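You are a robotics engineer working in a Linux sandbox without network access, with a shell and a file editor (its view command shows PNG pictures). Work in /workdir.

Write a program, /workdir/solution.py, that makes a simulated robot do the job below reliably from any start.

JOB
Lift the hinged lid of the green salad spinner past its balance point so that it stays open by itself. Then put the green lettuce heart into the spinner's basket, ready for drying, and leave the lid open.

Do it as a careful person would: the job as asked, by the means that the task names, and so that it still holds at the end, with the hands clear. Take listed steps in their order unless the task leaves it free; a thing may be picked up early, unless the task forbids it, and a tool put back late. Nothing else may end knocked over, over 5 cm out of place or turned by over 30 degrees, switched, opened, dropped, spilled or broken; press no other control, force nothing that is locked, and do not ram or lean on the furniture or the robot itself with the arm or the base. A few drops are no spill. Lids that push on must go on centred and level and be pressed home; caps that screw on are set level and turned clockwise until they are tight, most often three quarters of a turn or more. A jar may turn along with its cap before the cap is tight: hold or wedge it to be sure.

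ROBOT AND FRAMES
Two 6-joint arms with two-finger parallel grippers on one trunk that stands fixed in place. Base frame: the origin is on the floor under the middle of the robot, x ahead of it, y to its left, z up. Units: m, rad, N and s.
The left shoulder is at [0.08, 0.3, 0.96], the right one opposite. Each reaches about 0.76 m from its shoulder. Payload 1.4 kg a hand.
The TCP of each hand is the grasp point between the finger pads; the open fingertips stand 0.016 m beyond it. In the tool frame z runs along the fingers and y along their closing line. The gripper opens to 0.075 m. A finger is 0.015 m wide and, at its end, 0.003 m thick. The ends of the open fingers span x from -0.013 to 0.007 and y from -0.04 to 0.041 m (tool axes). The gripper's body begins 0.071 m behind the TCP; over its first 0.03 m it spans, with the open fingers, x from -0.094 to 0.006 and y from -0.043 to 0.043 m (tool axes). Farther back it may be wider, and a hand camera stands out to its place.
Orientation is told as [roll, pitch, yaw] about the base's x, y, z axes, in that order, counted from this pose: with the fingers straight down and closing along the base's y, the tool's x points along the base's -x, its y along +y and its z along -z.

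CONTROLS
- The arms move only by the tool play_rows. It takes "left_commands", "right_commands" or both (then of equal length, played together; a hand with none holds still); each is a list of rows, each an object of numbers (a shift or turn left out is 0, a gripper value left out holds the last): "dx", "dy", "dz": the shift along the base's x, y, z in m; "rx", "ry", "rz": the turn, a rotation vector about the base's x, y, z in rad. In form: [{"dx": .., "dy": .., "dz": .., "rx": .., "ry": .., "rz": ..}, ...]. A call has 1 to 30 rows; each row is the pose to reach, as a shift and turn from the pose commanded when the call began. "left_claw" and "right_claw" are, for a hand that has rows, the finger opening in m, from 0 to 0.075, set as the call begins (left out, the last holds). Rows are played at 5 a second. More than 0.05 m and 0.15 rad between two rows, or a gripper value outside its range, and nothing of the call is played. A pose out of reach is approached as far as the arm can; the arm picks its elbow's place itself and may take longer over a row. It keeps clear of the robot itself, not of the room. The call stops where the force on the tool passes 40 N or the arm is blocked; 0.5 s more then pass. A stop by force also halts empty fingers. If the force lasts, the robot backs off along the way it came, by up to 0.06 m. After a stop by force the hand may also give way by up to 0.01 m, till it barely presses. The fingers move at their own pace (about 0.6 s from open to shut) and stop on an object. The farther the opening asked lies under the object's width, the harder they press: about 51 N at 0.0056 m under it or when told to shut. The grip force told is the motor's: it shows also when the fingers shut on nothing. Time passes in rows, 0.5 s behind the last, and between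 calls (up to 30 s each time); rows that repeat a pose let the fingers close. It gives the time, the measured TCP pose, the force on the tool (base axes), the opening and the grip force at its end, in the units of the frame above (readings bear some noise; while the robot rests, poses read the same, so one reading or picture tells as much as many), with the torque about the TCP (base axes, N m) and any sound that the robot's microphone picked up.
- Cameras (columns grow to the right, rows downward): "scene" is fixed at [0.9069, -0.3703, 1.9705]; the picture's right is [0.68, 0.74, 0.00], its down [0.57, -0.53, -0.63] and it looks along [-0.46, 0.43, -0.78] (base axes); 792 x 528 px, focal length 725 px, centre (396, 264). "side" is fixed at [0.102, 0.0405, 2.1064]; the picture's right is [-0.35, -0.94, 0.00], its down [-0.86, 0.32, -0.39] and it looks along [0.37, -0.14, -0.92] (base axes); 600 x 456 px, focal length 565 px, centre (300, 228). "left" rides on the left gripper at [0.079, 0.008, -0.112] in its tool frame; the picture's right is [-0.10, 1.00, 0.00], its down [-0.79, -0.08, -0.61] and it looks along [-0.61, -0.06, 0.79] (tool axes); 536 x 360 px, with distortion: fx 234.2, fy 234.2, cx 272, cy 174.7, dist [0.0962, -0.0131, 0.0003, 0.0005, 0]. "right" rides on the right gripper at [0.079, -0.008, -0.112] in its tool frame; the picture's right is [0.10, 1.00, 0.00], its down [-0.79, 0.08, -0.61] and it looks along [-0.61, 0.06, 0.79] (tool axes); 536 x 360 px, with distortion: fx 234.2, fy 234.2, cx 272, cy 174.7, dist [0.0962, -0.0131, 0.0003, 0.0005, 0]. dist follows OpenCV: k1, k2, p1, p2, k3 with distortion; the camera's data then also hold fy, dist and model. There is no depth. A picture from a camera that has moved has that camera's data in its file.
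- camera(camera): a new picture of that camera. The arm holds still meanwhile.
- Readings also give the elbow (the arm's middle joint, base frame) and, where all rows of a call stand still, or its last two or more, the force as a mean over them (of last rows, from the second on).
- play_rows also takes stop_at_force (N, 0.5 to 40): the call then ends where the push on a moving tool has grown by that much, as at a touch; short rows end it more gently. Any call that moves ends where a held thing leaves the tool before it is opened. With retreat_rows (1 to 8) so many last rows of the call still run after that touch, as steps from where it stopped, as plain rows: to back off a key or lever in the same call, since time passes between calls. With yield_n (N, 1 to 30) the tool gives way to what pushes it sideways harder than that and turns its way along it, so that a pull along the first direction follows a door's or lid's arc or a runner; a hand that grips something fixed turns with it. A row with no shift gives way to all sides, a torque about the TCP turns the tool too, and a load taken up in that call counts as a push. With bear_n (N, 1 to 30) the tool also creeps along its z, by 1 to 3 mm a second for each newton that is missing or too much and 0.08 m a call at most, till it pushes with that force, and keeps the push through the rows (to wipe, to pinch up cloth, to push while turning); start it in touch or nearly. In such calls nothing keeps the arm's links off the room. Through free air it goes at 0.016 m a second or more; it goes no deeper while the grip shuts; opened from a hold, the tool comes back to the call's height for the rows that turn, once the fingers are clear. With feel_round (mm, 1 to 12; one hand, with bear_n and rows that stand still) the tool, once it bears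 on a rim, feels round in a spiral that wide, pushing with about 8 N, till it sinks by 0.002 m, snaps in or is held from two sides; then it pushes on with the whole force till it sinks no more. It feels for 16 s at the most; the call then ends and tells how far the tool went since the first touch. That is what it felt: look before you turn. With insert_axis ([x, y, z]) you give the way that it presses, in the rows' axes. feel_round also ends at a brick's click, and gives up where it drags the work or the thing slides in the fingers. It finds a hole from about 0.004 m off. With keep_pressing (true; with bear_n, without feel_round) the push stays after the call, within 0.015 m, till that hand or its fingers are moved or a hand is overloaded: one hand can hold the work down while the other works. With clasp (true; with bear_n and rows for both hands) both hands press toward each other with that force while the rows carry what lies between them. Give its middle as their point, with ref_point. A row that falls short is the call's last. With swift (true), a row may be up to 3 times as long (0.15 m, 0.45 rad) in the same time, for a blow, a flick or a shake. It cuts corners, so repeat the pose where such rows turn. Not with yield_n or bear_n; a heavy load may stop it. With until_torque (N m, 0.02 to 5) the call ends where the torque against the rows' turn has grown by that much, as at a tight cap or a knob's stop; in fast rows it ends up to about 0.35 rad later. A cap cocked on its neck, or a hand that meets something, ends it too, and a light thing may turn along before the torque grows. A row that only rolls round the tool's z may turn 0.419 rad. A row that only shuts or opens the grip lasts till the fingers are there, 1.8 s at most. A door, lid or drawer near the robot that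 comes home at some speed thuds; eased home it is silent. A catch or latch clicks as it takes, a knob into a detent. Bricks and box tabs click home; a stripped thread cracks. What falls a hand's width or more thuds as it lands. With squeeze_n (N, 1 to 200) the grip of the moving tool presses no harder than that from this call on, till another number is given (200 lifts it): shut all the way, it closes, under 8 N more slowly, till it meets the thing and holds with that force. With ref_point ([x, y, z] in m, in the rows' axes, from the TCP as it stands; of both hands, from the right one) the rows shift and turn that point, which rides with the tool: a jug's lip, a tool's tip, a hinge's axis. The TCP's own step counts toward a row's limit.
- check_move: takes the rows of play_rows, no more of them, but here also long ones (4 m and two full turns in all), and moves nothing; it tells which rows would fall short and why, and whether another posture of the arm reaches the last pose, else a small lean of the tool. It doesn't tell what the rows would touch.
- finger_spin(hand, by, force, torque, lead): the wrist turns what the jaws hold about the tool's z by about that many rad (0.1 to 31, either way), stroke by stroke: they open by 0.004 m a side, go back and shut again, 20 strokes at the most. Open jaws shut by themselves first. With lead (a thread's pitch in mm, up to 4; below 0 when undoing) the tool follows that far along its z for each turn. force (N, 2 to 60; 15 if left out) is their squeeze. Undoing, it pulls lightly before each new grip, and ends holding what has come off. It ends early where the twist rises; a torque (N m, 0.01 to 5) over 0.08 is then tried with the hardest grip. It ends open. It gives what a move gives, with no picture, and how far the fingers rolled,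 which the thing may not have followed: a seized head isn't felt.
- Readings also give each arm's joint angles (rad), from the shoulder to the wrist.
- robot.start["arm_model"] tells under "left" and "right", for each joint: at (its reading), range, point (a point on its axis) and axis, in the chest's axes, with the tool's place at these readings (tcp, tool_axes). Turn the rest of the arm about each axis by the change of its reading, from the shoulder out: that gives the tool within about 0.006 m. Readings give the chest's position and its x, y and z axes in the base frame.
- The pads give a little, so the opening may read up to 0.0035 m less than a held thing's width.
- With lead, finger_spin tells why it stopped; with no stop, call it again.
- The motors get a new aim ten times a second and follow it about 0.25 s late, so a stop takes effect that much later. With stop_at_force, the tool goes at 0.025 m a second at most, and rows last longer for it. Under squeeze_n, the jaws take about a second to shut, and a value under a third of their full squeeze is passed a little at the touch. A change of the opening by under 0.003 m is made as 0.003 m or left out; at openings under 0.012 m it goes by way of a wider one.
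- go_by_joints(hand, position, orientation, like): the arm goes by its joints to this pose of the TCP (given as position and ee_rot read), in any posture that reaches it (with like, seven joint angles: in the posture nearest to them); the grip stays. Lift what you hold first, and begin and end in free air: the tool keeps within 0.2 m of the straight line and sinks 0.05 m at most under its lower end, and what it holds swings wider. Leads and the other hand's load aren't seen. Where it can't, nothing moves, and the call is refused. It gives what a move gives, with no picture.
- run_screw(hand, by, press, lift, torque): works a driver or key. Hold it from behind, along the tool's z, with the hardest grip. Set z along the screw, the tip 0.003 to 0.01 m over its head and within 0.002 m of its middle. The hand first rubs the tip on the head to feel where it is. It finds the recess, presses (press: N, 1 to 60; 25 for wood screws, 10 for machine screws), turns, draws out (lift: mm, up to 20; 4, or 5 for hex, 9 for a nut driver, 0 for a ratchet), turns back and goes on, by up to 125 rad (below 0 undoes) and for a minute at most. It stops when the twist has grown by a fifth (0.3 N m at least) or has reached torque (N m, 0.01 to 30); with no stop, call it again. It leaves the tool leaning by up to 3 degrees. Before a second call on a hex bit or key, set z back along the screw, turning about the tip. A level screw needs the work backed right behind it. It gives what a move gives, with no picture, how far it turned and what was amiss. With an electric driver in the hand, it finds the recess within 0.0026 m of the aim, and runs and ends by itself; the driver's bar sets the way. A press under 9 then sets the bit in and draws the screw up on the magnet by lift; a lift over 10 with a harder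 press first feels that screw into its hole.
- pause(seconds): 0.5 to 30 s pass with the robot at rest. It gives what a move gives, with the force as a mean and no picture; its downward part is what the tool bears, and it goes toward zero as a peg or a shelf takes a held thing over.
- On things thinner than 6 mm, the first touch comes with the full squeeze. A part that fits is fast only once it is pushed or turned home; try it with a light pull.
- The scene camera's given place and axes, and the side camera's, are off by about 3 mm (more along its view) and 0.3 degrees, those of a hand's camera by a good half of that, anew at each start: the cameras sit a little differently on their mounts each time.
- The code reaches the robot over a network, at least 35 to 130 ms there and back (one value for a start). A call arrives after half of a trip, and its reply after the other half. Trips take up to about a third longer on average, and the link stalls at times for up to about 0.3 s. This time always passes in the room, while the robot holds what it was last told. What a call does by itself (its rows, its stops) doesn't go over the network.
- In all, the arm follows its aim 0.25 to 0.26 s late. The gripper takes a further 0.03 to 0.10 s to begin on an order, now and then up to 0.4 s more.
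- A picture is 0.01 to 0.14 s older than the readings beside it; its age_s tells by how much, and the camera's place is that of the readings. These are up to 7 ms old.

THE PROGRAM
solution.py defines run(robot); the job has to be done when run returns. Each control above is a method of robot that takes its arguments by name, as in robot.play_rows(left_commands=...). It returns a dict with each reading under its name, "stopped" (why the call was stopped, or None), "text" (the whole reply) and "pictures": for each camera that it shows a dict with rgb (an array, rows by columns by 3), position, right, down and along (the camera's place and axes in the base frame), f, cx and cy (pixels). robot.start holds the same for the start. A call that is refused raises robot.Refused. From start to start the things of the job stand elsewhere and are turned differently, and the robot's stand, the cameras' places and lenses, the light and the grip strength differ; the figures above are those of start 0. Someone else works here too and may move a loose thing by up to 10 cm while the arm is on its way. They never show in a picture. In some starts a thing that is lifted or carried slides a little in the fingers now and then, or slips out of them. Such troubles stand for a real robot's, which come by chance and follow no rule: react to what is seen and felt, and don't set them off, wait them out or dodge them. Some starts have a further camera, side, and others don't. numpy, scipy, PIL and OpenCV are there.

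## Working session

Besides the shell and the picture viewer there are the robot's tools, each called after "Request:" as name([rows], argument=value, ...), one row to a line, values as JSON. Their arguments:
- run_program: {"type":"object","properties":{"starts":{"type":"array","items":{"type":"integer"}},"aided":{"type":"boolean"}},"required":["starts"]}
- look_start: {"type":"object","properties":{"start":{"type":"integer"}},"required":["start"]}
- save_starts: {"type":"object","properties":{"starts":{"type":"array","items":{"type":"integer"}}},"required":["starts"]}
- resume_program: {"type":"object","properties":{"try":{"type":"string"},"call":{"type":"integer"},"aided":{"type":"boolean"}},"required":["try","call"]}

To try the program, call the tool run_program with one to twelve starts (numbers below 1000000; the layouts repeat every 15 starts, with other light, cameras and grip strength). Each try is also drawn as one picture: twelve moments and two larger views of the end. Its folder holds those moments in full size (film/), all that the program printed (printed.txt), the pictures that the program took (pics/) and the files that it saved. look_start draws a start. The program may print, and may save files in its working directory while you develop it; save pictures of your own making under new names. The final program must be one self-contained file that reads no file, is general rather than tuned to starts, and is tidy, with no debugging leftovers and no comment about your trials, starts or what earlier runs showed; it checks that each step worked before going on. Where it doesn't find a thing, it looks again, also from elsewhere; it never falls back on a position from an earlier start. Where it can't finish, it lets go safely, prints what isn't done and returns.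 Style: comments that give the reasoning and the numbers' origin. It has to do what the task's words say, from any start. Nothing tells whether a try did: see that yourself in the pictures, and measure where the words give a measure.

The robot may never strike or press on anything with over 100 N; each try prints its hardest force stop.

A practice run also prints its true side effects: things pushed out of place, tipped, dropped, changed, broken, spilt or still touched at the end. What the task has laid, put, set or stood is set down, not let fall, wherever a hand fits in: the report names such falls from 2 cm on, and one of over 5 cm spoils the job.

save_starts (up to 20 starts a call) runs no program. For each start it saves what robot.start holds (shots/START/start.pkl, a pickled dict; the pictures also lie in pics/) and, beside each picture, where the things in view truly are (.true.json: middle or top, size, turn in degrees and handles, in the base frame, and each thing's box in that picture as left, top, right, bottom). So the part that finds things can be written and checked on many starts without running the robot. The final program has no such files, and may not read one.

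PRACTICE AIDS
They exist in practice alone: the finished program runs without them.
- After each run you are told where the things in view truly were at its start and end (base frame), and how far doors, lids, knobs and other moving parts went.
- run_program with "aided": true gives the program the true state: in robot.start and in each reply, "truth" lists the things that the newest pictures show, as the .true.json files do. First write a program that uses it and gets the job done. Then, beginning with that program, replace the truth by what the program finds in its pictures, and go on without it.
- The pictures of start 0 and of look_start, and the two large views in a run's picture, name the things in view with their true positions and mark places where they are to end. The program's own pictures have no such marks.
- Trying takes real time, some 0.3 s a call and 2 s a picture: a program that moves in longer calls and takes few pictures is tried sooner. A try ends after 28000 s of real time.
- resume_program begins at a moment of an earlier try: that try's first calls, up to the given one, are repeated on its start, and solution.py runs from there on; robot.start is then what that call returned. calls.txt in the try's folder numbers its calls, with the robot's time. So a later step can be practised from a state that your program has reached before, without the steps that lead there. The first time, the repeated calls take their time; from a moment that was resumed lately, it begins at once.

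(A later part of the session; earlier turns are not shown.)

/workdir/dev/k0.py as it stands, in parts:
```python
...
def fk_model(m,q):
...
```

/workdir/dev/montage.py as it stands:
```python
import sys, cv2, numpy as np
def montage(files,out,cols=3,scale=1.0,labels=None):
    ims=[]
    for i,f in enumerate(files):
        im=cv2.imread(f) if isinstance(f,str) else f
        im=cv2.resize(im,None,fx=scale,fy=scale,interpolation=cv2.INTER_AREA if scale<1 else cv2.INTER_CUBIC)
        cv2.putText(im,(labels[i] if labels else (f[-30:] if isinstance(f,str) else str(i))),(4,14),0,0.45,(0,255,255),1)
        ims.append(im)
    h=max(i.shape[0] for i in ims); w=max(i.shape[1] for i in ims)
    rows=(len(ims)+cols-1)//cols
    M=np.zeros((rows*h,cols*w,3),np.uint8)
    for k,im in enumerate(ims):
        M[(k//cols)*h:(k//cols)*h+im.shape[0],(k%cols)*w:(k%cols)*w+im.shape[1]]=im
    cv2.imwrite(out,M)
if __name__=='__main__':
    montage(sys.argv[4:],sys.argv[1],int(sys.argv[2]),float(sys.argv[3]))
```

```bash
cd /workdir; cat > dev/kin.py <<'E'
# ---------------------------------------------------------------- arm geometry
# Link lengths as robot.start["arm_model"] gives them with every joint square.
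BASE = {"left": np.array([0.06, 0.3, 0.96]), "right": np.array([0.06, -0.3, 0.96])}
SHOULDER_OUT, UPPER, WRIST_LINK = 0.02, 0.264, 0.074
FORE, FORE_BEND = np.hypot(0.245, 0.06), np.arctan2(0.06, 0.245)
TCP_FROM_WRIST = np.array([0.044, 0.0, 0.1663])      # tool axes
# Joints as used here: turn, shoulder, elbow, wrist pitch, wrist yaw (0 = straight), roll.
Q_LOW = np.array([-2.5, -1.536, 0.035, -1.536, -1.536, -2.059])
Q_HIGH = np.array([2.5, 2.059, 3.054, 1.536, 1.536, 2.059])
DOWN = np.diag([-1.0, 1.0, -1.0])                    # tool axes at roll = pitch = yaw = 0


def rot(axis, angle):
    """Rotation matrices about x, y or z for an array of angles."""
    angle = np.asarray(angle, float)
    i, j = {"x": (1, 2), "y": (2, 0), "z": (0, 1)}[axis]
    m = np.zeros(angle.shape + (3, 3))
    m[..., 3 - i - j, 3 - i - j] = 1
    m[..., i, i] = m[..., j, j] = np.cos(angle)
    m[..., j, i] = np.sin(angle)
    m[..., i, j] = -np.sin(angle)
    return m


def apply(m, v):
    return np.einsum("...ij,...j->...i", m, v)


def forward(hand, q):
    """TCP, tool axes, and the places of elbow and wrist-pitch joint; q may be a stack."""
    q = np.asarray(q, float)
    turn = rot("z", q[..., 0])
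    upper = turn @ rot("y", q[..., 1])
    fore = upper @ rot("y", q[..., 2] - np.pi / 2)
    link = fore @ rot("y", q[..., 3] - np.pi / 2)
    tool = link @ rot("x", q[..., 4]) @ rot("z", q[..., 5]) @ DOWN
    elbow = BASE[hand] + turn[..., 0] * SHOULDER_OUT + upper[..., 2] * UPPER
    pitch_joint = elbow + apply(fore, np.array([0.245, 0.0, 0.06]))
    tcp = pitch_joint - link[..., 2] * WRIST_LINK + apply(tool, TCP_FROM_WRIST)
    return tcp, tool, elbow, pitch_joint


def inverse(hand, tcp, tool):
    """Joints for a stack of poses, and the margin (rad) to the nearest limit; below 0: out of reach."""
    wrist = tcp - apply(tool, TCP_FROM_WRIST) - BASE[hand]
    turn = np.arctan2(wrist[..., 1], wrist[..., 0])
    local = rot("z", -turn) @ tool @ DOWN            # = Ry(pitch) Rx(yaw) Rz(roll)
    pitch = np.arctan2(local[..., 0, 2], local[..., 2, 2])
    yaw = -np.arcsin(np.clip(local[..., 1, 2], -1, 1))
    roll = np.arctan2(local[..., 1, 0], local[..., 1, 1])
    out = np.hypot(wrist[..., 0], wrist[..., 1]) - SHOULDER_OUT + WRIST_LINK * np.sin(pitch)
    up = wrist[..., 2] + WRIST_LINK * np.cos(pitch)
    cos_bend = (out ** 2 + up ** 2 - UPPER ** 2 - FORE ** 2) / (2 * UPPER * FORE)
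    bend = np.arccos(np.clip(cos_bend, -1, 1))
    shoulder = np.arctan2(out, up) - np.arctan2(FORE * np.sin(bend), UPPER + FORE * np.cos(bend))
    elbow = bend + FORE_BEND
    q = np.stack([turn, shoulder, elbow, pitch - shoulder - elbow + np.pi, yaw, roll], -1)
    margin = np.minimum(np.minimum(q - Q_LOW, Q_HIGH - q).min(-1), np.where(cos_bend < 1, bend, 1 - cos_bend))
    return q, margin
E
cat > dev/k1.py <<'E'
import pickle,numpy as np
from scipy.spatial.transform import Rotation as Rot
np.set_printoptions(precision=4,suppress=True,linewidth=160)
exec(open('dev/kin.py').read())
exec(open('dev/k0.py').read().split('for s in')[0])
d=pickle.load(open(f'shots/0/start.pkl','rb'))
rng=np.random.default_rng(0)
for h in ('left','right'):
    m=d['arm_model'][h]
    for k in range(3):
        q7=np.array([rng.uniform(-1,1),rng.uniform(0,1),0,rng.uniform(.5,2),rng.uniform(-1,1),rng.uniform(1,2),rng.uniform(-2,2)])
        p,R,_,_=fk_model(m,q7); p=p+[0,0,.96]
        q,mg=inverse(h,p,R)
        p2,R2,_,_=forward(h,q)
        print(h,q7,q,mg,np.abs(p2-p).max(),np.abs(R2-R).max())
    R=Rot.from_euler('xyz',d[h+'_ee_rot']).as_matrix()@DOWN
    print(inverse(h,np.array(d[h+'_position']),R),d[h+'_joint angles'])
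E
python3 dev/k1.py
```

```text
left [ 0.2739  0.2698  0.      0.5615 -0.9669  1.8133  1.651 ] [-0.2736  0.2708  0.5595  5.3173  0.2426  1.6513] -3.781295667256519 4.933188214595319e-06 3.595347679308247e-05
left [ 0.2133  0.7295  0.      1.3154  0.8701  1.8159 -1.989 ] [-0.2131  0.7296  1.3154  0.8701  0.2451 -1.9891] 0.06992158264307191 5.142387498047185e-06 3.633373143330232e-05
left [ 0.7148  0.0336  0.      1.5945 -0.6487  1.8632  0.1658] [-0.7146  0.034   1.594  -0.6485  0.2923  0.166 ] 0.8874693105136324 3.204953838154001e-06 4.0015046049668435e-05
(array([ 0.0024,  0.0825,  1.5262,  1.5289, -0.007 , -0.0064]), np.float64(0.007084359623627634)) [-0.003, 0.084, 0.0, 1.525, 1.531, 1.564, -0.005]
right [-0.4006  0.4227  0.      0.5425 -0.7514  1.6706  0.5888] [-0.4005  0.4227  0.5423 -0.7512 -0.0999 -0.5887] 0.3021431556884935 3.817894612678785e-06 8.504936122713525e-05
right [0.2308 0.3837 0.     1.9958 0.9617 1.6855 0.6018] [ 0.2308  0.3841  1.9955  0.9616 -0.1148 -0.6018] 0.5743609047200304 3.801852073714862e-06 8.574706575942281e-05
right [ 0.3769  0.3889  0.      0.7026  0.443   1.5254 -0.759 ] [0.3771 0.389  0.7029 0.4428 0.0452 0.7591] 0.46273555732968014 4.475343256871156e-06 6.478023605815952e-05
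(array([-0.6319,  0.0229,  1.5846,  1.5282, -0.0081,  0.6289]), np.float64(0.007828572120144761)) [-0.632, 0.023, 0.0, 1.583, 1.529, 1.58, -0.628]
```

```bash
cd /workdir; python3 - <<'E'
s=open('dev/kin.py').read()
s=s.replace("""    q = np.stack([turn, shoulder, elbow, pitch - shoulder - elbow + np.pi, yaw, roll], -1)""","""    wrist_pitch = (pitch - shoulder - elbow + 2 * np.pi) % (2 * np.pi) - np.pi
    q = np.stack([turn, shoulder, elbow, wrist_pitch, yaw, roll], -1)""")
open('dev/kin.py','w').write(s)
E
cat > dev/head.py <<'E'
import numpy as np, cv2, pickle
from scipy.spatial.transform import Rotation as Rot
np.set_printoptions(precision=4,suppress=True,linewidth=200)
E
cat > dev/explib.py <<'E'
def pose_of(r,h):
    return np.array(r[h+'_position'],float),Rot.from_euler('xyz',r[h+'_ee_rot']).as_matrix()@DOWN
def tool_axes(az,tilt,roll=0,side=0):
    return rot('z',np.radians(az))@rot('y',-np.radians(tilt))@rot('x',np.radians(side))@rot('z',np.radians(roll))@DOWN
class X:
    def __init__(s,robot):
        s.r=robot; s.last=robot.start; s.cmd={h:pose_of(robot.start,h) for h in BASE}; s.log=[]
    def show(s,h,tag=''):
        p,R=pose_of(s.last,h); cp,cR=s.cmd[h]
        print(tag,h,'t',s.last['t'],'pos',p,'err_mm',np.round((p-cp)*1e3,1),'rot_deg',np.round(np.degrees(Rot.from_matrix(R@cR.T).as_rotvec()),1),'F',s.last[h+'_force'],'gap',s.last[h+'_finger_gap'],s.last[h+'_grip_force'],'stop',s.last['stopped'])
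    def play(s,h,poses,tag='',**kw):
        for i in range(0,len(poses),30):
            cp,cR=s.cmd[h]; rows=[]
            for p,R in poses[i:i+30]:
                d=p-cp; v=Rot.from_matrix(R@cR.T).as_rotvec()
                rows.append(dict(zip(('dx','dy','dz','rx','ry','rz'),map(float,np.r_[d,v]))))
            s.last=s.r.play_rows(**{h+'_commands':rows},**kw)
            s.cmd[h]=poses[i:i+30][-1]
            s.show(h,tag)
            if s.last['stopped']:
                print(s.last['text']); s.cmd[h]=pose_of(s.last,h); break
        return s.last
    def line(s,h,p,R=None,step=.03,turn=.1,hold=0,**kw):
        cp,cR=s.cmd[h]; p=np.array(p,float); R=cR if R is None else R
        v=Rot.from_matrix(R@cR.T).as_rotvec()
        n=int(max(np.linalg.norm(p-cp)/step,np.linalg.norm(v)/turn))+1
        poses=[(cp+(p-cp)*k/n,Rot.from_rotvec(v*k/n).as_matrix()@cR) for k in range(1,n+1)]
        m=min(inverse(h,*x)[1] for x in poses)
        if m<0: print('MARGIN',m)
        return s.play(h,poses+poses[-1:]*hold,**kw)
    def joint(s,h,p,R,**kw):
        q0,_=inverse(h,*s.cmd[h]); q1,m=inverse(h,np.array(p,float),R)
        assert m>0,(m,q1)
        n=2
        while True:
            P,T,_,_=forward(h,np.linspace(q0,q1,n+1))
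            if np.linalg.norm(np.diff(P,axis=0),axis=1).max()<.04 and Rot.from_matrix(T[1:]@T[:-1].transpose(0,2,1)).magnitude().max()<.13: break
            n+=1
        return s.play(h,list(zip(P[1:],T[1:])),**kw)
    def pic(s,*cams):
        out=[]
        for c in cams:
            r=s.r.camera(camera=c); s.last=r; s.log.append((c,r,dict(s.cmd))); out.append(r['pictures'][c])
        return out
    def save(s): pickle.dump(s.log,open('log.pkl','wb'))
E
cat > dev/e1.py <<'E'
def run(robot):
    x=X(robot)
    x.joint('left',[0.40,0.3,1.25],tool_axes(0,70))
    print(x.last['text']); print(list(x.last.keys()), list(x.last['pictures']))
    x.joint('right',[0.35,-0.35,1.25],tool_axes(0,70))
    x.joint('left',[0.50,0.10,1.35],tool_axes(-10,90))
    x.joint('right',[0.38,-0.03,1.30],tool_axes(80,60))
    x.pic('right','scene','side')
    x.line('left',[0.50,0.10,1.35-.044],tool_axes(-10,90,90))
    x.pic('right','scene','side')
    x.line('left',[0.50,0.12,1.35-.044],tool_axes(-10,90,-90))
    x.pic('right','scene','side')
    x.line('left',[0.50,0.12,1.35-.044],left_claw=0.0,hold=3)
    x.pic('right','left')
    print(x.last['text']); print(list(x.last.keys()))
    x.save()
E
cat > dev/mk.sh <<'E'
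#!/bin/bash
cd /workdir; cat dev/head.py dev/kin.py dev/explib.py dev/$1.py > solution.py; python3 -m py_compile solution.py && echo ok
E
chmod +x dev/mk.sh; dev/mk.sh e1; python3 - <<'E'
exec(open('/workdir/solution.py').read())
for h,p,R in [('left',[0.40,0.3,1.25],tool_axes(0,70)),('right',[0.35,-0.35,1.25],tool_axes(0,70)),('left',[0.50,0.10,1.35],tool_axes(-10,90)),('right',[0.38,-0.03,1.30],tool_axes(80,60)),('left',[0.50,0.10,1.35-.044],tool_axes(-10,90,90))]:
    print(inverse(h,np.array(p),R))
E
```

```text
ok
(array([ 0.    , -0.3208,  1.4292,  0.8115, -0.    ,  0.    ]), np.float64(0.7244711645317903))
(array([-0.3242, -0.4414,  1.4798,  0.899 ,  0.304 ,  0.1144]), np.float64(0.6370399744692112))
(array([-0.5546,  0.1861,  0.8605,  0.5241,  0.3801,  0.    ]), np.float64(0.6203583545097229))
(array([0.4648, 0.471 , 0.2402, 1.6286, 0.7684, 0.592 ]), np.float64(-0.48460955913834325))
(array([-0.423 , -0.0794,  1.5558,  0.0944,  0.2485,  1.5708]), np.float64(0.4882036732051036))
```

```bash
cd /workdir; sed -i "s/x.joint('right',\[0.38,-0.03,1.30\],tool_axes(80,60))/x.joint('right',[0.36,-0.06,1.26],tool_axes(70,80))/" dev/e1.py; dev/mk.sh e1; python3 - <<'E'
exec(open('/workdir/solution.py').read())
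print(inverse('right',np.array([0.36,-0.06,1.26]),tool_axes(70,80)))
E
```

```text
ok
(array([ 0.3616, -0.1647,  1.4292,  0.5703,  0.8426,  0.1991]), np.float64(0.6933837968157057))
```

Request:
run_program(starts=[5], aided=true)

```text
start 5: the program ran to its end; ended at 25 s after 19 calls; force stops 0; side effects: none; picture: runs/003_start5/film.png
truly, at the start (base frame, m): salad spinner lid middle [0.545, 0.0, 1.072], turned to -0.0 degrees (shut 0.0, open 100.0); lettuce heart middle [0.636, 0.244, 0.931], turned -32.0 degrees; felt waxing pad middle [0.46, 0.401, 0.925], turned 97.0 degrees; market tray middle [0.5, -0.5, 0.93], turned 90.0 degrees; comfrey packet middle [0.58, 0.52, 0.909], turned 86.0 degrees; spinner basket middle [0.55, 0.0, 0.986], turned to 0.0 degrees (shut 0.0, open 360.0); salad spinner middle [0.55, -0.015, 0.983], turned -90.0 degrees; salad spinner crank middle [0.55, -0.195, 0.977], turned to 0.0 degrees (shut 0.0, open 360.0)
truly, at the end (base frame, m): salad spinner lid middle [0.545, 0.0, 1.072], turned to -0.0 degrees (shut 0.0, open 100.0); lettuce heart middle [0.636, 0.244, 0.931], turned -32.0 degrees; spinner basket middle [0.55, 0.0, 0.986], turned to 0.0 degrees (shut 0.0, open 360.0); salad spinner crank middle [0.55, -0.195, 0.977], turned to 0.0 degrees (shut 0.0, open 360.0); salad spinner middle [0.55, -0.015, 0.983], turned -90.0 degrees; bottle capper lever middle [0.803, -0.12, 1.244], turned to -0.0 degrees (shut 0.0, open 53.0); soap press lever middle [0.801, 0.4, 1.113], turned to -0.0 degrees (shut 0.0, open 53.0)
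truly, parts that move: salad spinner lid turns from 0 (shut) to 100 (open) degrees: -0 at the start, -0 to -0 on the way, -0 at the end; spinner basket turns from 0 (shut) to 360 (open) degrees: 0 at the start, 0 to 0 on the way, 0 at the end; salad spinner crank turns from 0 (shut) to 360 (open) degrees: 0 at the start, 0 to 0 on the way, 0 at the end; soap press lever turns from 0 (shut) to 53 (open) degrees: -0 at the start, -0 to -0 on the way, -0 at the end; bottle capper lever turns from 0 (shut) to 53 (open) degrees: -0 at the start, -0 to -0 on the way, -0 at the end
 left t 2.6 pos [0.4009 0.2998 1.2435] err_mm [ 0.9 -0.2 -6.5] rot_deg [ 0.   1.1 -0.1] F [-1.0, -0.4, -4.7] gap 0.075 0.1 stop None
t: 2.6
left_position: [0.4009, 0.2998, 1.2435]
left_ee_rot: [0.002, -1.202, -0.004]
left_force: [-1.0, -0.4, -4.7]
left_ft_torque: [-0.03, -0.02, -0.03]
left_finger_gap: 0.075
left_grip_force: 0.1
left_joint angles: [-0.002, -0.316, 0.0, 1.44, 0.817, 1.567, -0.002]
left_elbow: [-0.002, 0.3001, 1.211]
right_position: [0.2362, -0.4626, 1.0343]
right_ee_rot: [-0.007, 0.003, -0.009]
right_force: [-0.1, -0.2, -0.2]
right_ft_torque: [0.0, 0.0, -0.01]
right_finger_gap: 0.075
right_grip_force: 0.0
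right_joint angles: [-0.632, 0.024, 0.0, 1.585, 1.531, 1.578, -0.625]
right_elbow: [0.0811, -0.3162, 1.224]
left joints allow a turn about the tool's z of: [2.094, -2.094]
chest position: [-0.0, -0.0, 0.9599]
chest axes: [[1.0, 0.0, 0.0], [0.0, 1.0, 0.0], [0.0, 0.0, 1.0]]
['stopped', 'text', 't', 'left_position', 'left_ee_rot', 'left_force', 'left_ft_torque', 'left_finger_gap', 'left_grip_force', 'left_joint angles', 'left_elbow', 'right_position', 'right_ee_rot', 'right_force', 'right_ft_torque', 'right_finger_gap', 'right_grip_force', 'right_joint angles', 'right_elbow', "left joints allow a turn about the tool's z of", 'chest position', 'chest axes', 'truth', 'pictures'] []
 right t 5.3 pos [ 0.3504 -0.3542  1.2434] err_mm [ 0.4 -4.2 -6.6] rot_deg [-0.2  1.  -0.3] F [-1.3, 0.3, -6.6] gap 0.075 0.0 stop None
 left t 7.4 pos [0.4981 0.1022 1.3478] err_mm [-1.9  2.2 -2.2] rot_deg [ 0.   0.6 -0.1] F [-5.1, 4.4, -8.6] gap 0.075 0.1 stop None
 right t 10.0 pos [ 0.3599 -0.0622  1.259 ] err_mm [-0.1 -2.2 -1. ] rot_deg [-0.2  0.5 -0.8] F [0.8, -1.0, -1.3] gap 0.075 0.1 stop None
 left t 14.2 pos [0.5019 0.0985 1.3031] err_mm [ 1.9 -1.5 -2.9] rot_deg [0.5 0.3 0.1] F [4.9, -2.9, 5.6] gap 0.075 0.0 stop None
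 left t 21.3 pos [0.5034 0.1179 1.3024] err_mm [ 3.4 -0.8 -3.6] rot_deg [ 0.2  0.6 -0.3] F [3.4, -2.5, 2.8] gap 0.075 0.0 stop None
 left t 22.3 pos [0.5036 0.1186 1.3018] err_mm [ 3.6 -1.4 -4.2] rot_deg [ 0.2  0.6 -0.3] F [3.1, -3.0, 3.4] gap 0.075 0.1 stop None
 left t 24.5 pos [0.5028 0.1197 1.3029] err_mm [ 2.8 -0.3 -3.1] rot_deg [0.1 0.5 0.1] F [1.9, -0.7, 0.3] gap 0.0 36.6 stop None
taken
['stopped', 'text', 'taken', 'truth', 'pictures']
```

```bash
cd /workdir; ls runs/003_start5 runs/003_start5/pics | tr '\n' ' '; cat runs/003_start5/calls.txt | cut -c1-150 | head -8; python3 dev/montage.py view/a.png 2 1.6 $(ls runs/003_start5/pics/*right.png | tail -n +2 ) $(ls runs/003_start5/pics/*left.png )
```

```text
runs/003_start5: calls.txt film film.png log.pkl pics printed.txt solution.py  runs/003_start5/pics: 000_left.json 000_left.png 000_right.json 000_right.png 000_scene.json 000_scene.png 000_side.json 000_side.png 006_right.json 006_right.png 007_scene.json 007_scene.png 008_side.json 008_side.png 010_right.json 010_right.png 011_scene.json 011_scene.png 012_side.json 012_side.png 016_right.json 016_right.png 017_scene.json 017_scene.png 018_side.json 018_side.png 020_right.json 020_right.png 021_left.json 021_left.png 1 2.6 s play_rows
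2 5.3 s play_rows
3 7.4 s play_rows
4 10.0 s play_rows
5 10.1 s camera
6 10.3 s camera
7 10.4 s camera
8 14.2 s play_rows
```

View /workdir/view/a.png

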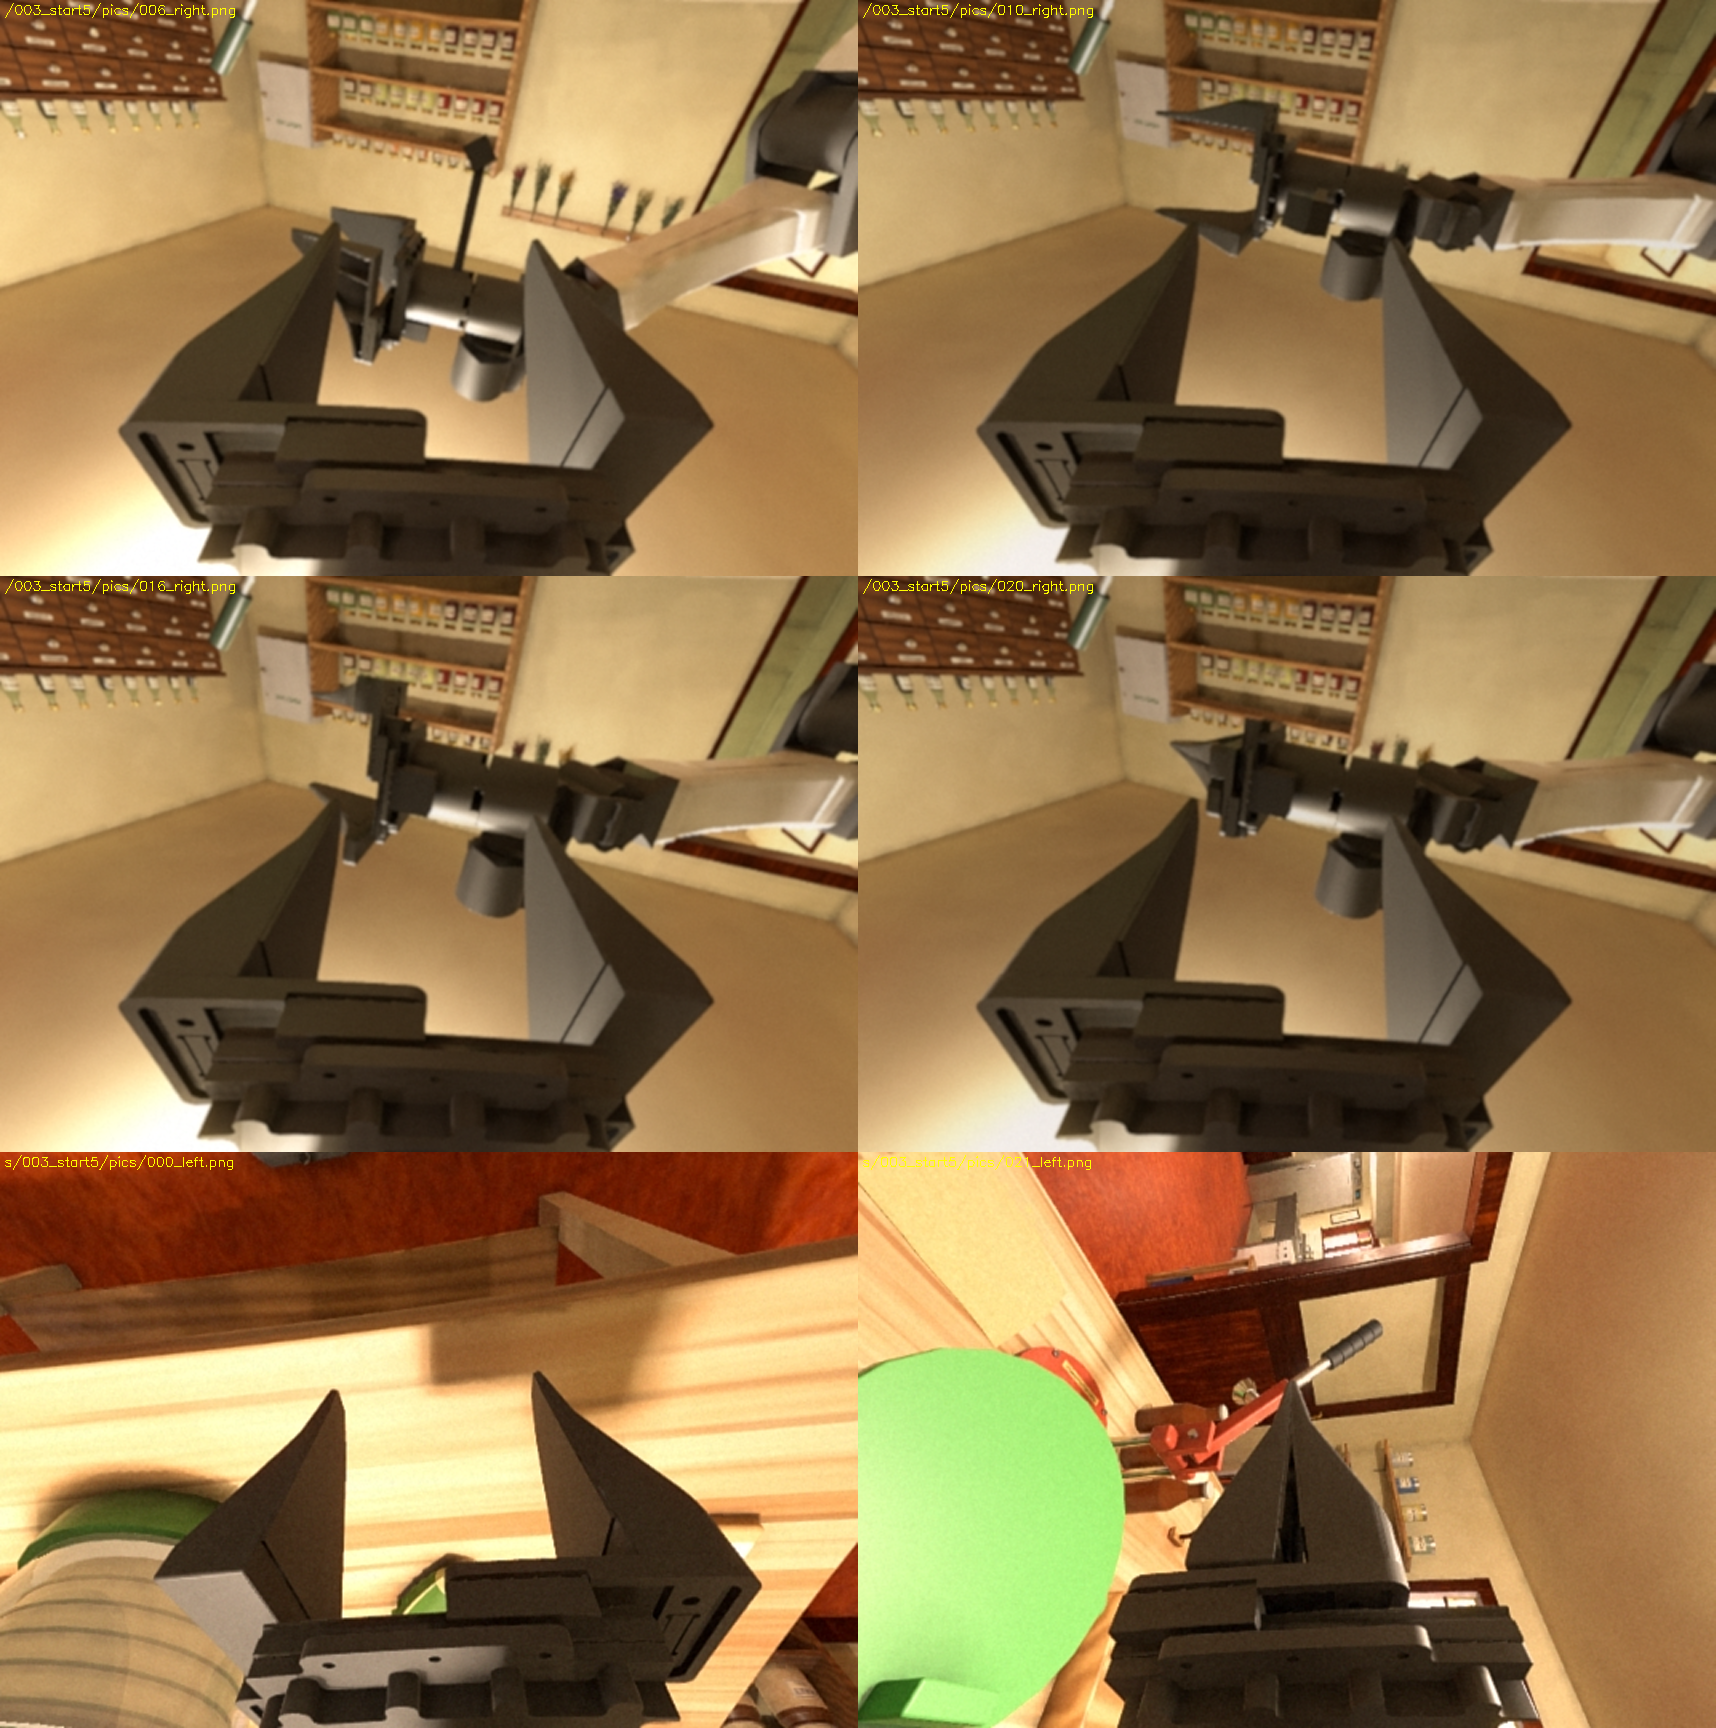

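```bash
cd /workdir; cat > dev/cam.py <<'E'
# ---------------------------------------------------------------- cameras
class View:
    """One picture with its camera: projects points and casts rays."""

    def __init__(self, picture):
        self.rgb = np.asarray(picture["rgb"])
        self.place = np.array(picture["position"], float)
        axes = np.array([picture["right"], picture["down"], picture["along"]], float).T
        self.axes = Rot.from_matrix(axes).as_matrix()
        self.f = np.array([picture["f"], picture.get("fy", picture["f"])], float)
        # The centre is given from the picture's corner; arrays count from the first pixel's middle.
        self.centre = np.array([picture["cx"], picture["cy"]], float) - 0.5
        dist = picture.get("dist")
        self.dist = np.zeros(5) if dist is None else np.array(dist, float)

    def project(self, points):
        p = (np.asarray(points, float) - self.place) @ self.axes
        xy = p[..., :2] / np.maximum(p[..., 2:], 1e-3)
        # The lens polynomial holds only within the picture; beyond it, keep points far outside.
        r2 = np.minimum((xy ** 2).sum(-1, keepdims=True), 3.0)
        k1, k2, _, _, k3 = self.dist
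        return xy * (1 + r2 * (k1 + r2 * (k2 + r2 * k3))) * self.f + self.centre

    def rays(self, pixels):
        seen = (np.asarray(pixels, float) - self.centre) / self.f
        k1, k2, _, _, k3 = self.dist
        xy = seen
        for _ in range(8):
            r2 = (xy ** 2).sum(-1, keepdims=True)
            xy = seen / (1 + r2 * (k1 + r2 * (k2 + r2 * k3)))
        return np.concatenate([xy, np.ones_like(xy[..., :1])], -1) @ self.axes.T

    def on_level(self, pixels, z):
        """Where the rays through these pixels meet the level z."""
        d = self.rays(pixels)
        return self.place + d * ((z - self.place[2]) / np.minimum(d[..., 2:], -1e-6))
E
cat > dev/t.py <<'E'
import sys,os,json,glob
os.chdir('/workdir'); sys.path.insert(0,'dev')
for f in ('head','kin','cam','explib'): exec(open(f'dev/{f}.py').read())
from montage import montage
def load(path):
    d=json.load(open(path[:-4]+'.json')); d['rgb']=cv2.imread(path)[:,:,::-1].copy(); return View(d)
def draw(v,sets,scale=2,box=None,r=1):
    im=cv2.resize(v.rgb[:,:,::-1].copy(),None,fx=scale,fy=scale,interpolation=cv2.INTER_CUBIC)
    cols=[(255,0,255),(0,255,255),(255,255,0),(0,0,255),(255,0,0)]
    allp=[]
    for k,P in enumerate(sets):
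        uv=(v.project(np.array(P).reshape(-1,3))+.5)*scale-.5; allp.append(uv)
        for u in uv:
            if np.abs(u).max()<1e4: cv2.circle(im,(int(u[0]*8),int(u[1]*8)),8*r,cols[k%5],-1,cv2.LINE_AA,3)
    if box:
        c=allp[0].mean(0); im=cv2.getRectSubPix(im,(box,box),(float(c[0]),float(c[1])))
    return im
def circle(c,r,n=48):
    a=np.linspace(0,2*np.pi,n,endpoint=False); return np.array(c)+r*np.c_[np.cos(a),np.sin(a),0*a]
def truth(s):
    T={}
    for f in glob.glob(f'shots/{s}/pics/*.true.json'):
        for t in json.load(open(f))['things']: T[t['name']]=t
    return T
E
cat > dev/a1.py <<'E'
exec(open('dev/t.py').read())
log=pickle.load(open('runs/003_start5/log.pkl','rb'))
ims=[]
tips=np.array([[-.003,.039,.016],[-.003,-.039,.016],[.079,0.008,-.112],[0.006,.06,-.07],[0.006,-.06,-.07],[-.094,.043,-.071],[-.094,-.043,-.071]])
for c,r,cmd in log:
    if c in('scene','side'):
        v=View(r['pictures'][c]); p,R=cmd['left']; p2,R2=cmd['right']
        ims.append(draw(v,[p-[0,0,.003]+tips@R.T,p2+(tips*[1,-1,1])@R2.T],3,600,2))
montage(ims,'view/a.png',3)
ims=[]
for s,c in ((1,'scene'),(5,'scene'),(12,'scene'),(2,'side'),(1,'left'),(0,'left')):
    v=load(f'shots/{s}/pics/000_{c}.png'); C=np.array(truth(s)['spinner basket']['centre'])*[1,1,0]
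    h=np.array([[x,y,z] for x in(-.108,-.096) for y in(-.023,.023) for z in (1.078,1.102)])+C
    ims.append(draw(v,[circle(C+[0,0,1.074],.12),circle(C+[0,0,.9],.12),h,circle(C+[0,0,.94],.12)],3 if c!='left' else 1.1,600))
montage(ims,'view/b.png',3)
E
python3 dev/a1.py
```

```text
(no output)
```

View /workdir/view/a.png

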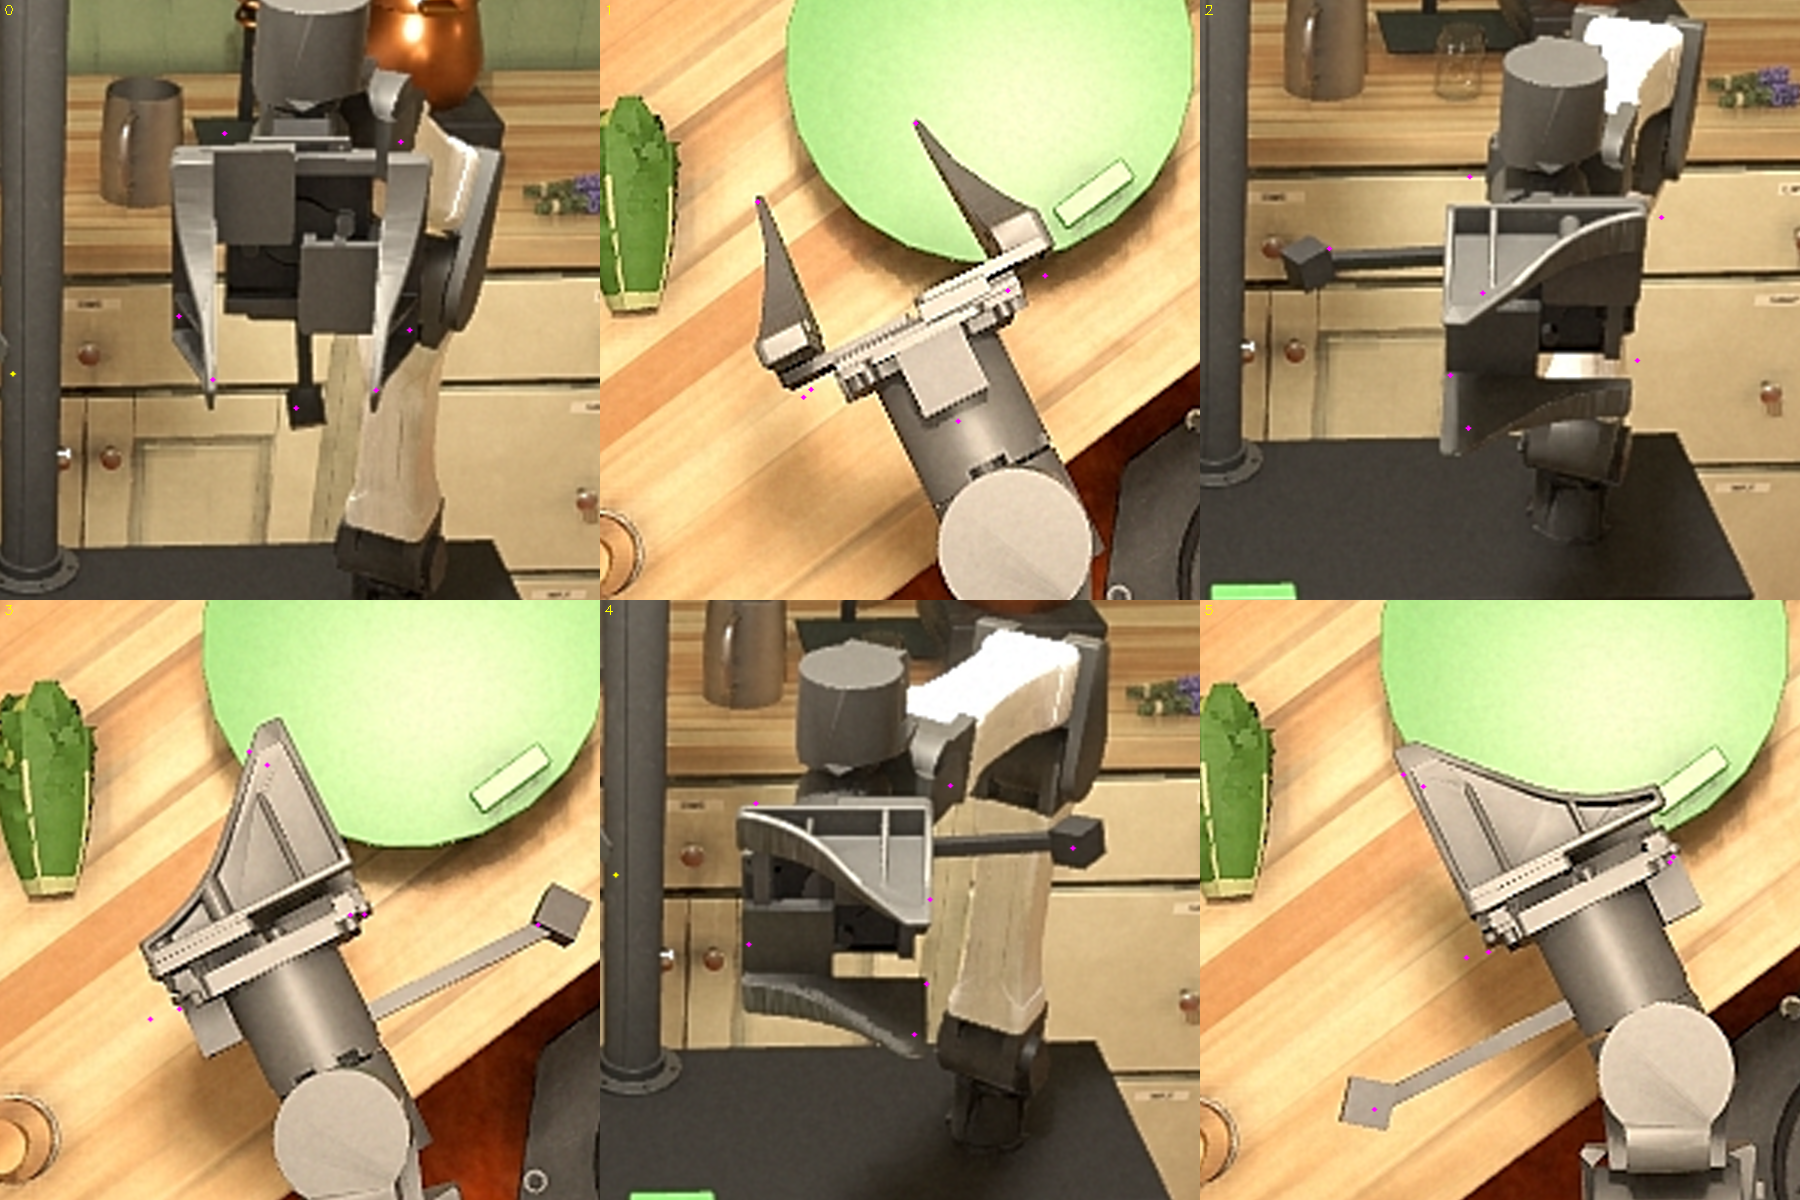

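View /workdir/view/b.png

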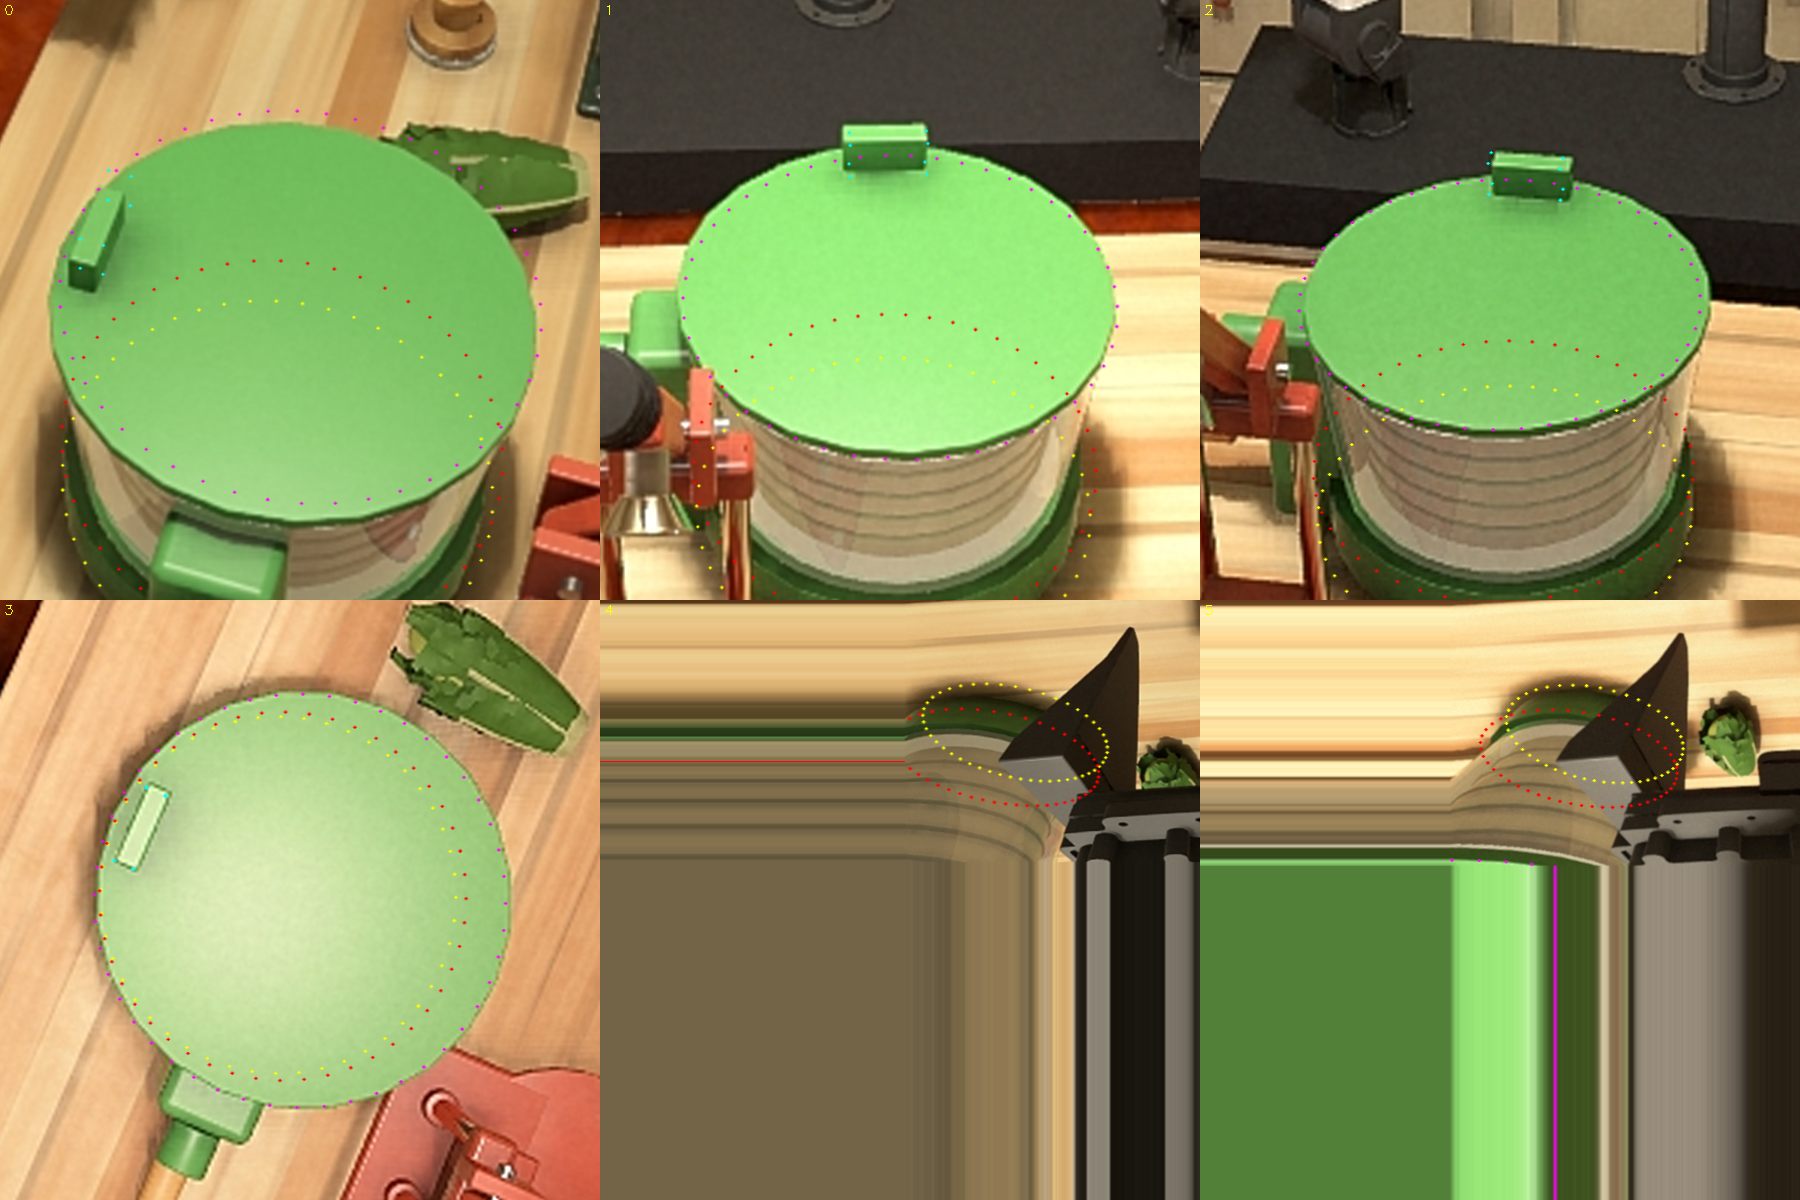

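```bash
cd /workdir
cat > dev/body.py <<'E'
def hand_spheres(hand, gap):
    """The gripper as spheres in tool axes (x, y, z, radius), measured in pictures of it."""
    finger = [(0.005, 0.0015, 0.014, 0.002), (-0.009, 0.0015, 0.014, 0.002), (0.002, 0.004, -0.01, 0.005),
              (-0.018, 0.004, -0.01, 0.005), (-0.002, 0.008, -0.033, 0.008), (-0.033, 0.008, -0.033, 0.008),
              (-0.004, 0.012, -0.056, 0.011), (-0.045, 0.012, -0.056, 0.011), (-0.084, 0.012, -0.056, 0.011)]
    out = [(x, side * (gap / 2 + y), z, r) for x, y, z, r in finger for side in (-1, 1)]
    out += [(x, y, -0.072, 0.014) for x in (-0.008, -0.045, -0.08) for y in (-0.036, 0, 0.036)]
    out += [(-0.078, 0, -0.095, 0.02)] + [(-0.044, 0, z, 0.03) for z in (-0.10, -0.135, -0.17)]
    lens = 0.008 if hand == "left" else -0.008
    out += [(x, lens, -0.116, 0.007) for x in (0, 0.015, 0.03, 0.045, 0.06)] + [(0.083, lens, -0.117, 0.017)]
    return np.array(out)


def arm_spheres(hand, q, gap):
    """Centres (..., n, 3) and radii (n) of the spheres that cover gripper, wrist and arm."""
    tcp, tool, elbow, pitch_joint = forward(hand, q)
    grip = hand_spheres(hand, gap)
    centres = [tcp[..., None, :] + np.einsum("...ij,nj->...ni", tool, grip[:, :3])]
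    wrist = tcp - apply(tool, TCP_FROM_WRIST)
    link = rot("z", q[..., 0]) @ rot("y", q[..., 1] + q[..., 2] + q[..., 3] - np.pi)
    centres.append((wrist + 0.06 * link[..., 0])[..., None, :])          # the wrist's yaw motor
    for a, b in ((pitch_joint, elbow), (elbow, BASE[hand])):
        centres.append(a[..., None, :] + (b - a)[..., None, :] * np.arange(0, 1, 0.25)[:, None])
    return np.concatenate(centres, -2), np.r_[grip[:, 3], 0.042, np.full(8, 0.048)]
E
sed -i "s/('head','kin','cam','explib')/('head','kin','body','cam','explib')/" dev/t.py; sed -i "s#dev/kin.py dev/explib.py#dev/kin.py dev/body.py dev/cam.py dev/explib.py#" dev/mk.sh
cat > dev/a2.py <<'E'
exec(open('dev/t.py').read())
def lidpt(C,th,s,w,h): return np.array([C[0]+.125,C[1],1.071])+rot('y',np.radians(th))@np.array([-s,w,h])
for C in ((.55,.05),(.55,0),(.55,-.05),(.55,-.1),(.6,-.15)):
    for h in BASE:
        sg=1 if h=='left' else -1
        print(C,h,'lift:',end=' ')
        for th in (0,15,25,35,45):
            best=[]
            for tilt in range(40,125,5):
                q,m=inverse(h,lidpt(C,th,.227,0,.02),tool_axes(0,tilt))
                if m>.12: best.append(tilt)
            print(th,(best[0],best[-1]) if best else None,end=' ')
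        print(' push:',end=' ')
        for s,w in ((.17,.06),(.13,.08),(.10,.07)):
            tip=lidpt(C,100,s,sg*w,-.004); d=tip-BASE[h]; az=np.degrees(np.arctan2(d[1],d[0]))
            ms=[(inverse(h,tip-.016*tool_axes(az,t)[:,2],tool_axes(az,t))[1],t) for t in range(70,130,5)]
            print((s,w),'%.2f %d'%max(ms),end=' ')
        print()
E
python3 dev/a2.py
```

```text
(0.55, 0.05) left lift: 0 (40, 105) 15 (50, 110) 25 (60, 115) 35 (65, 120) 45 (75, 120)  push: (0.17, 0.06) 0.97 110 (0.13, 0.08) 1.06 100 (0.1, 0.07) 1.10 95 
(0.55, 0.05) right lift: 0 (50, 105) 15 (65, 110) 25 (70, 115) 35 (80, 120) 45 (85, 120)  push: (0.17, 0.06) 0.77 120 (0.13, 0.08) 0.91 105 (0.1, 0.07) 0.96 100 
(0.55, 0) left lift: 0 (45, 105) 15 (55, 110) 25 (65, 115) 35 (75, 120) 45 (80, 120)  push: (0.17, 0.06) 0.87 115 (0.13, 0.08) 1.00 105 (0.1, 0.07) 1.06 100 
(0.55, 0) right lift: 0 (45, 105) 15 (55, 110) 25 (65, 115) 35 (75, 120) 45 (80, 120)  push: (0.17, 0.06) 0.87 115 (0.13, 0.08) 1.00 105 (0.1, 0.07) 1.06 100 
(0.55, -0.05) left lift: 0 (50, 105) 15 (65, 110) 25 (70, 115) 35 (80, 120) 45 (85, 120)  push: (0.17, 0.06) 0.77 120 (0.13, 0.08) 0.91 105 (0.1, 0.07) 0.96 100 
(0.55, -0.05) right lift: 0 (40, 105) 15 (50, 110) 25 (60, 115) 35 (65, 120) 45 (75, 120)  push: (0.17, 0.06) 0.97 110 (0.13, 0.08) 1.06 100 (0.1, 0.07) 1.10 95 
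(0.55, -0.1) left lift: 0 (60, 105) 15 (70, 115) 25 (80, 120) 35 (85, 120) 45 (95, 120)  push: (0.17, 0.06) 0.53 120 (0.13, 0.08) 0.80 110 (0.1, 0.07) 0.86 105 
(0.55, -0.1) right lift: 0 (40, 105) 15 (45, 115) 25 (55, 120) 35 (60, 120) 45 (70, 120)  push: (0.17, 0.06) 0.98 105 (0.13, 0.08) 1.12 100 (0.1, 0.07) 1.17 95 
(0.6, -0.15) left lift: 0 (75, 115) 15 (85, 120) 25 (95, 120) 35 (110, 120) 45 None  push: (0.17, 0.06) -0.37 120 (0.13, 0.08) -0.15 115 (0.1, 0.07) -0.08 115 
(0.6, -0.15) right lift: 0 (40, 110) 15 (45, 115) 25 (55, 120) 35 (65, 120) 45 (75, 120)  push: (0.17, 0.06) 0.81 115 (0.13, 0.08) 0.93 105 (0.1, 0.07) 0.99 100 
```

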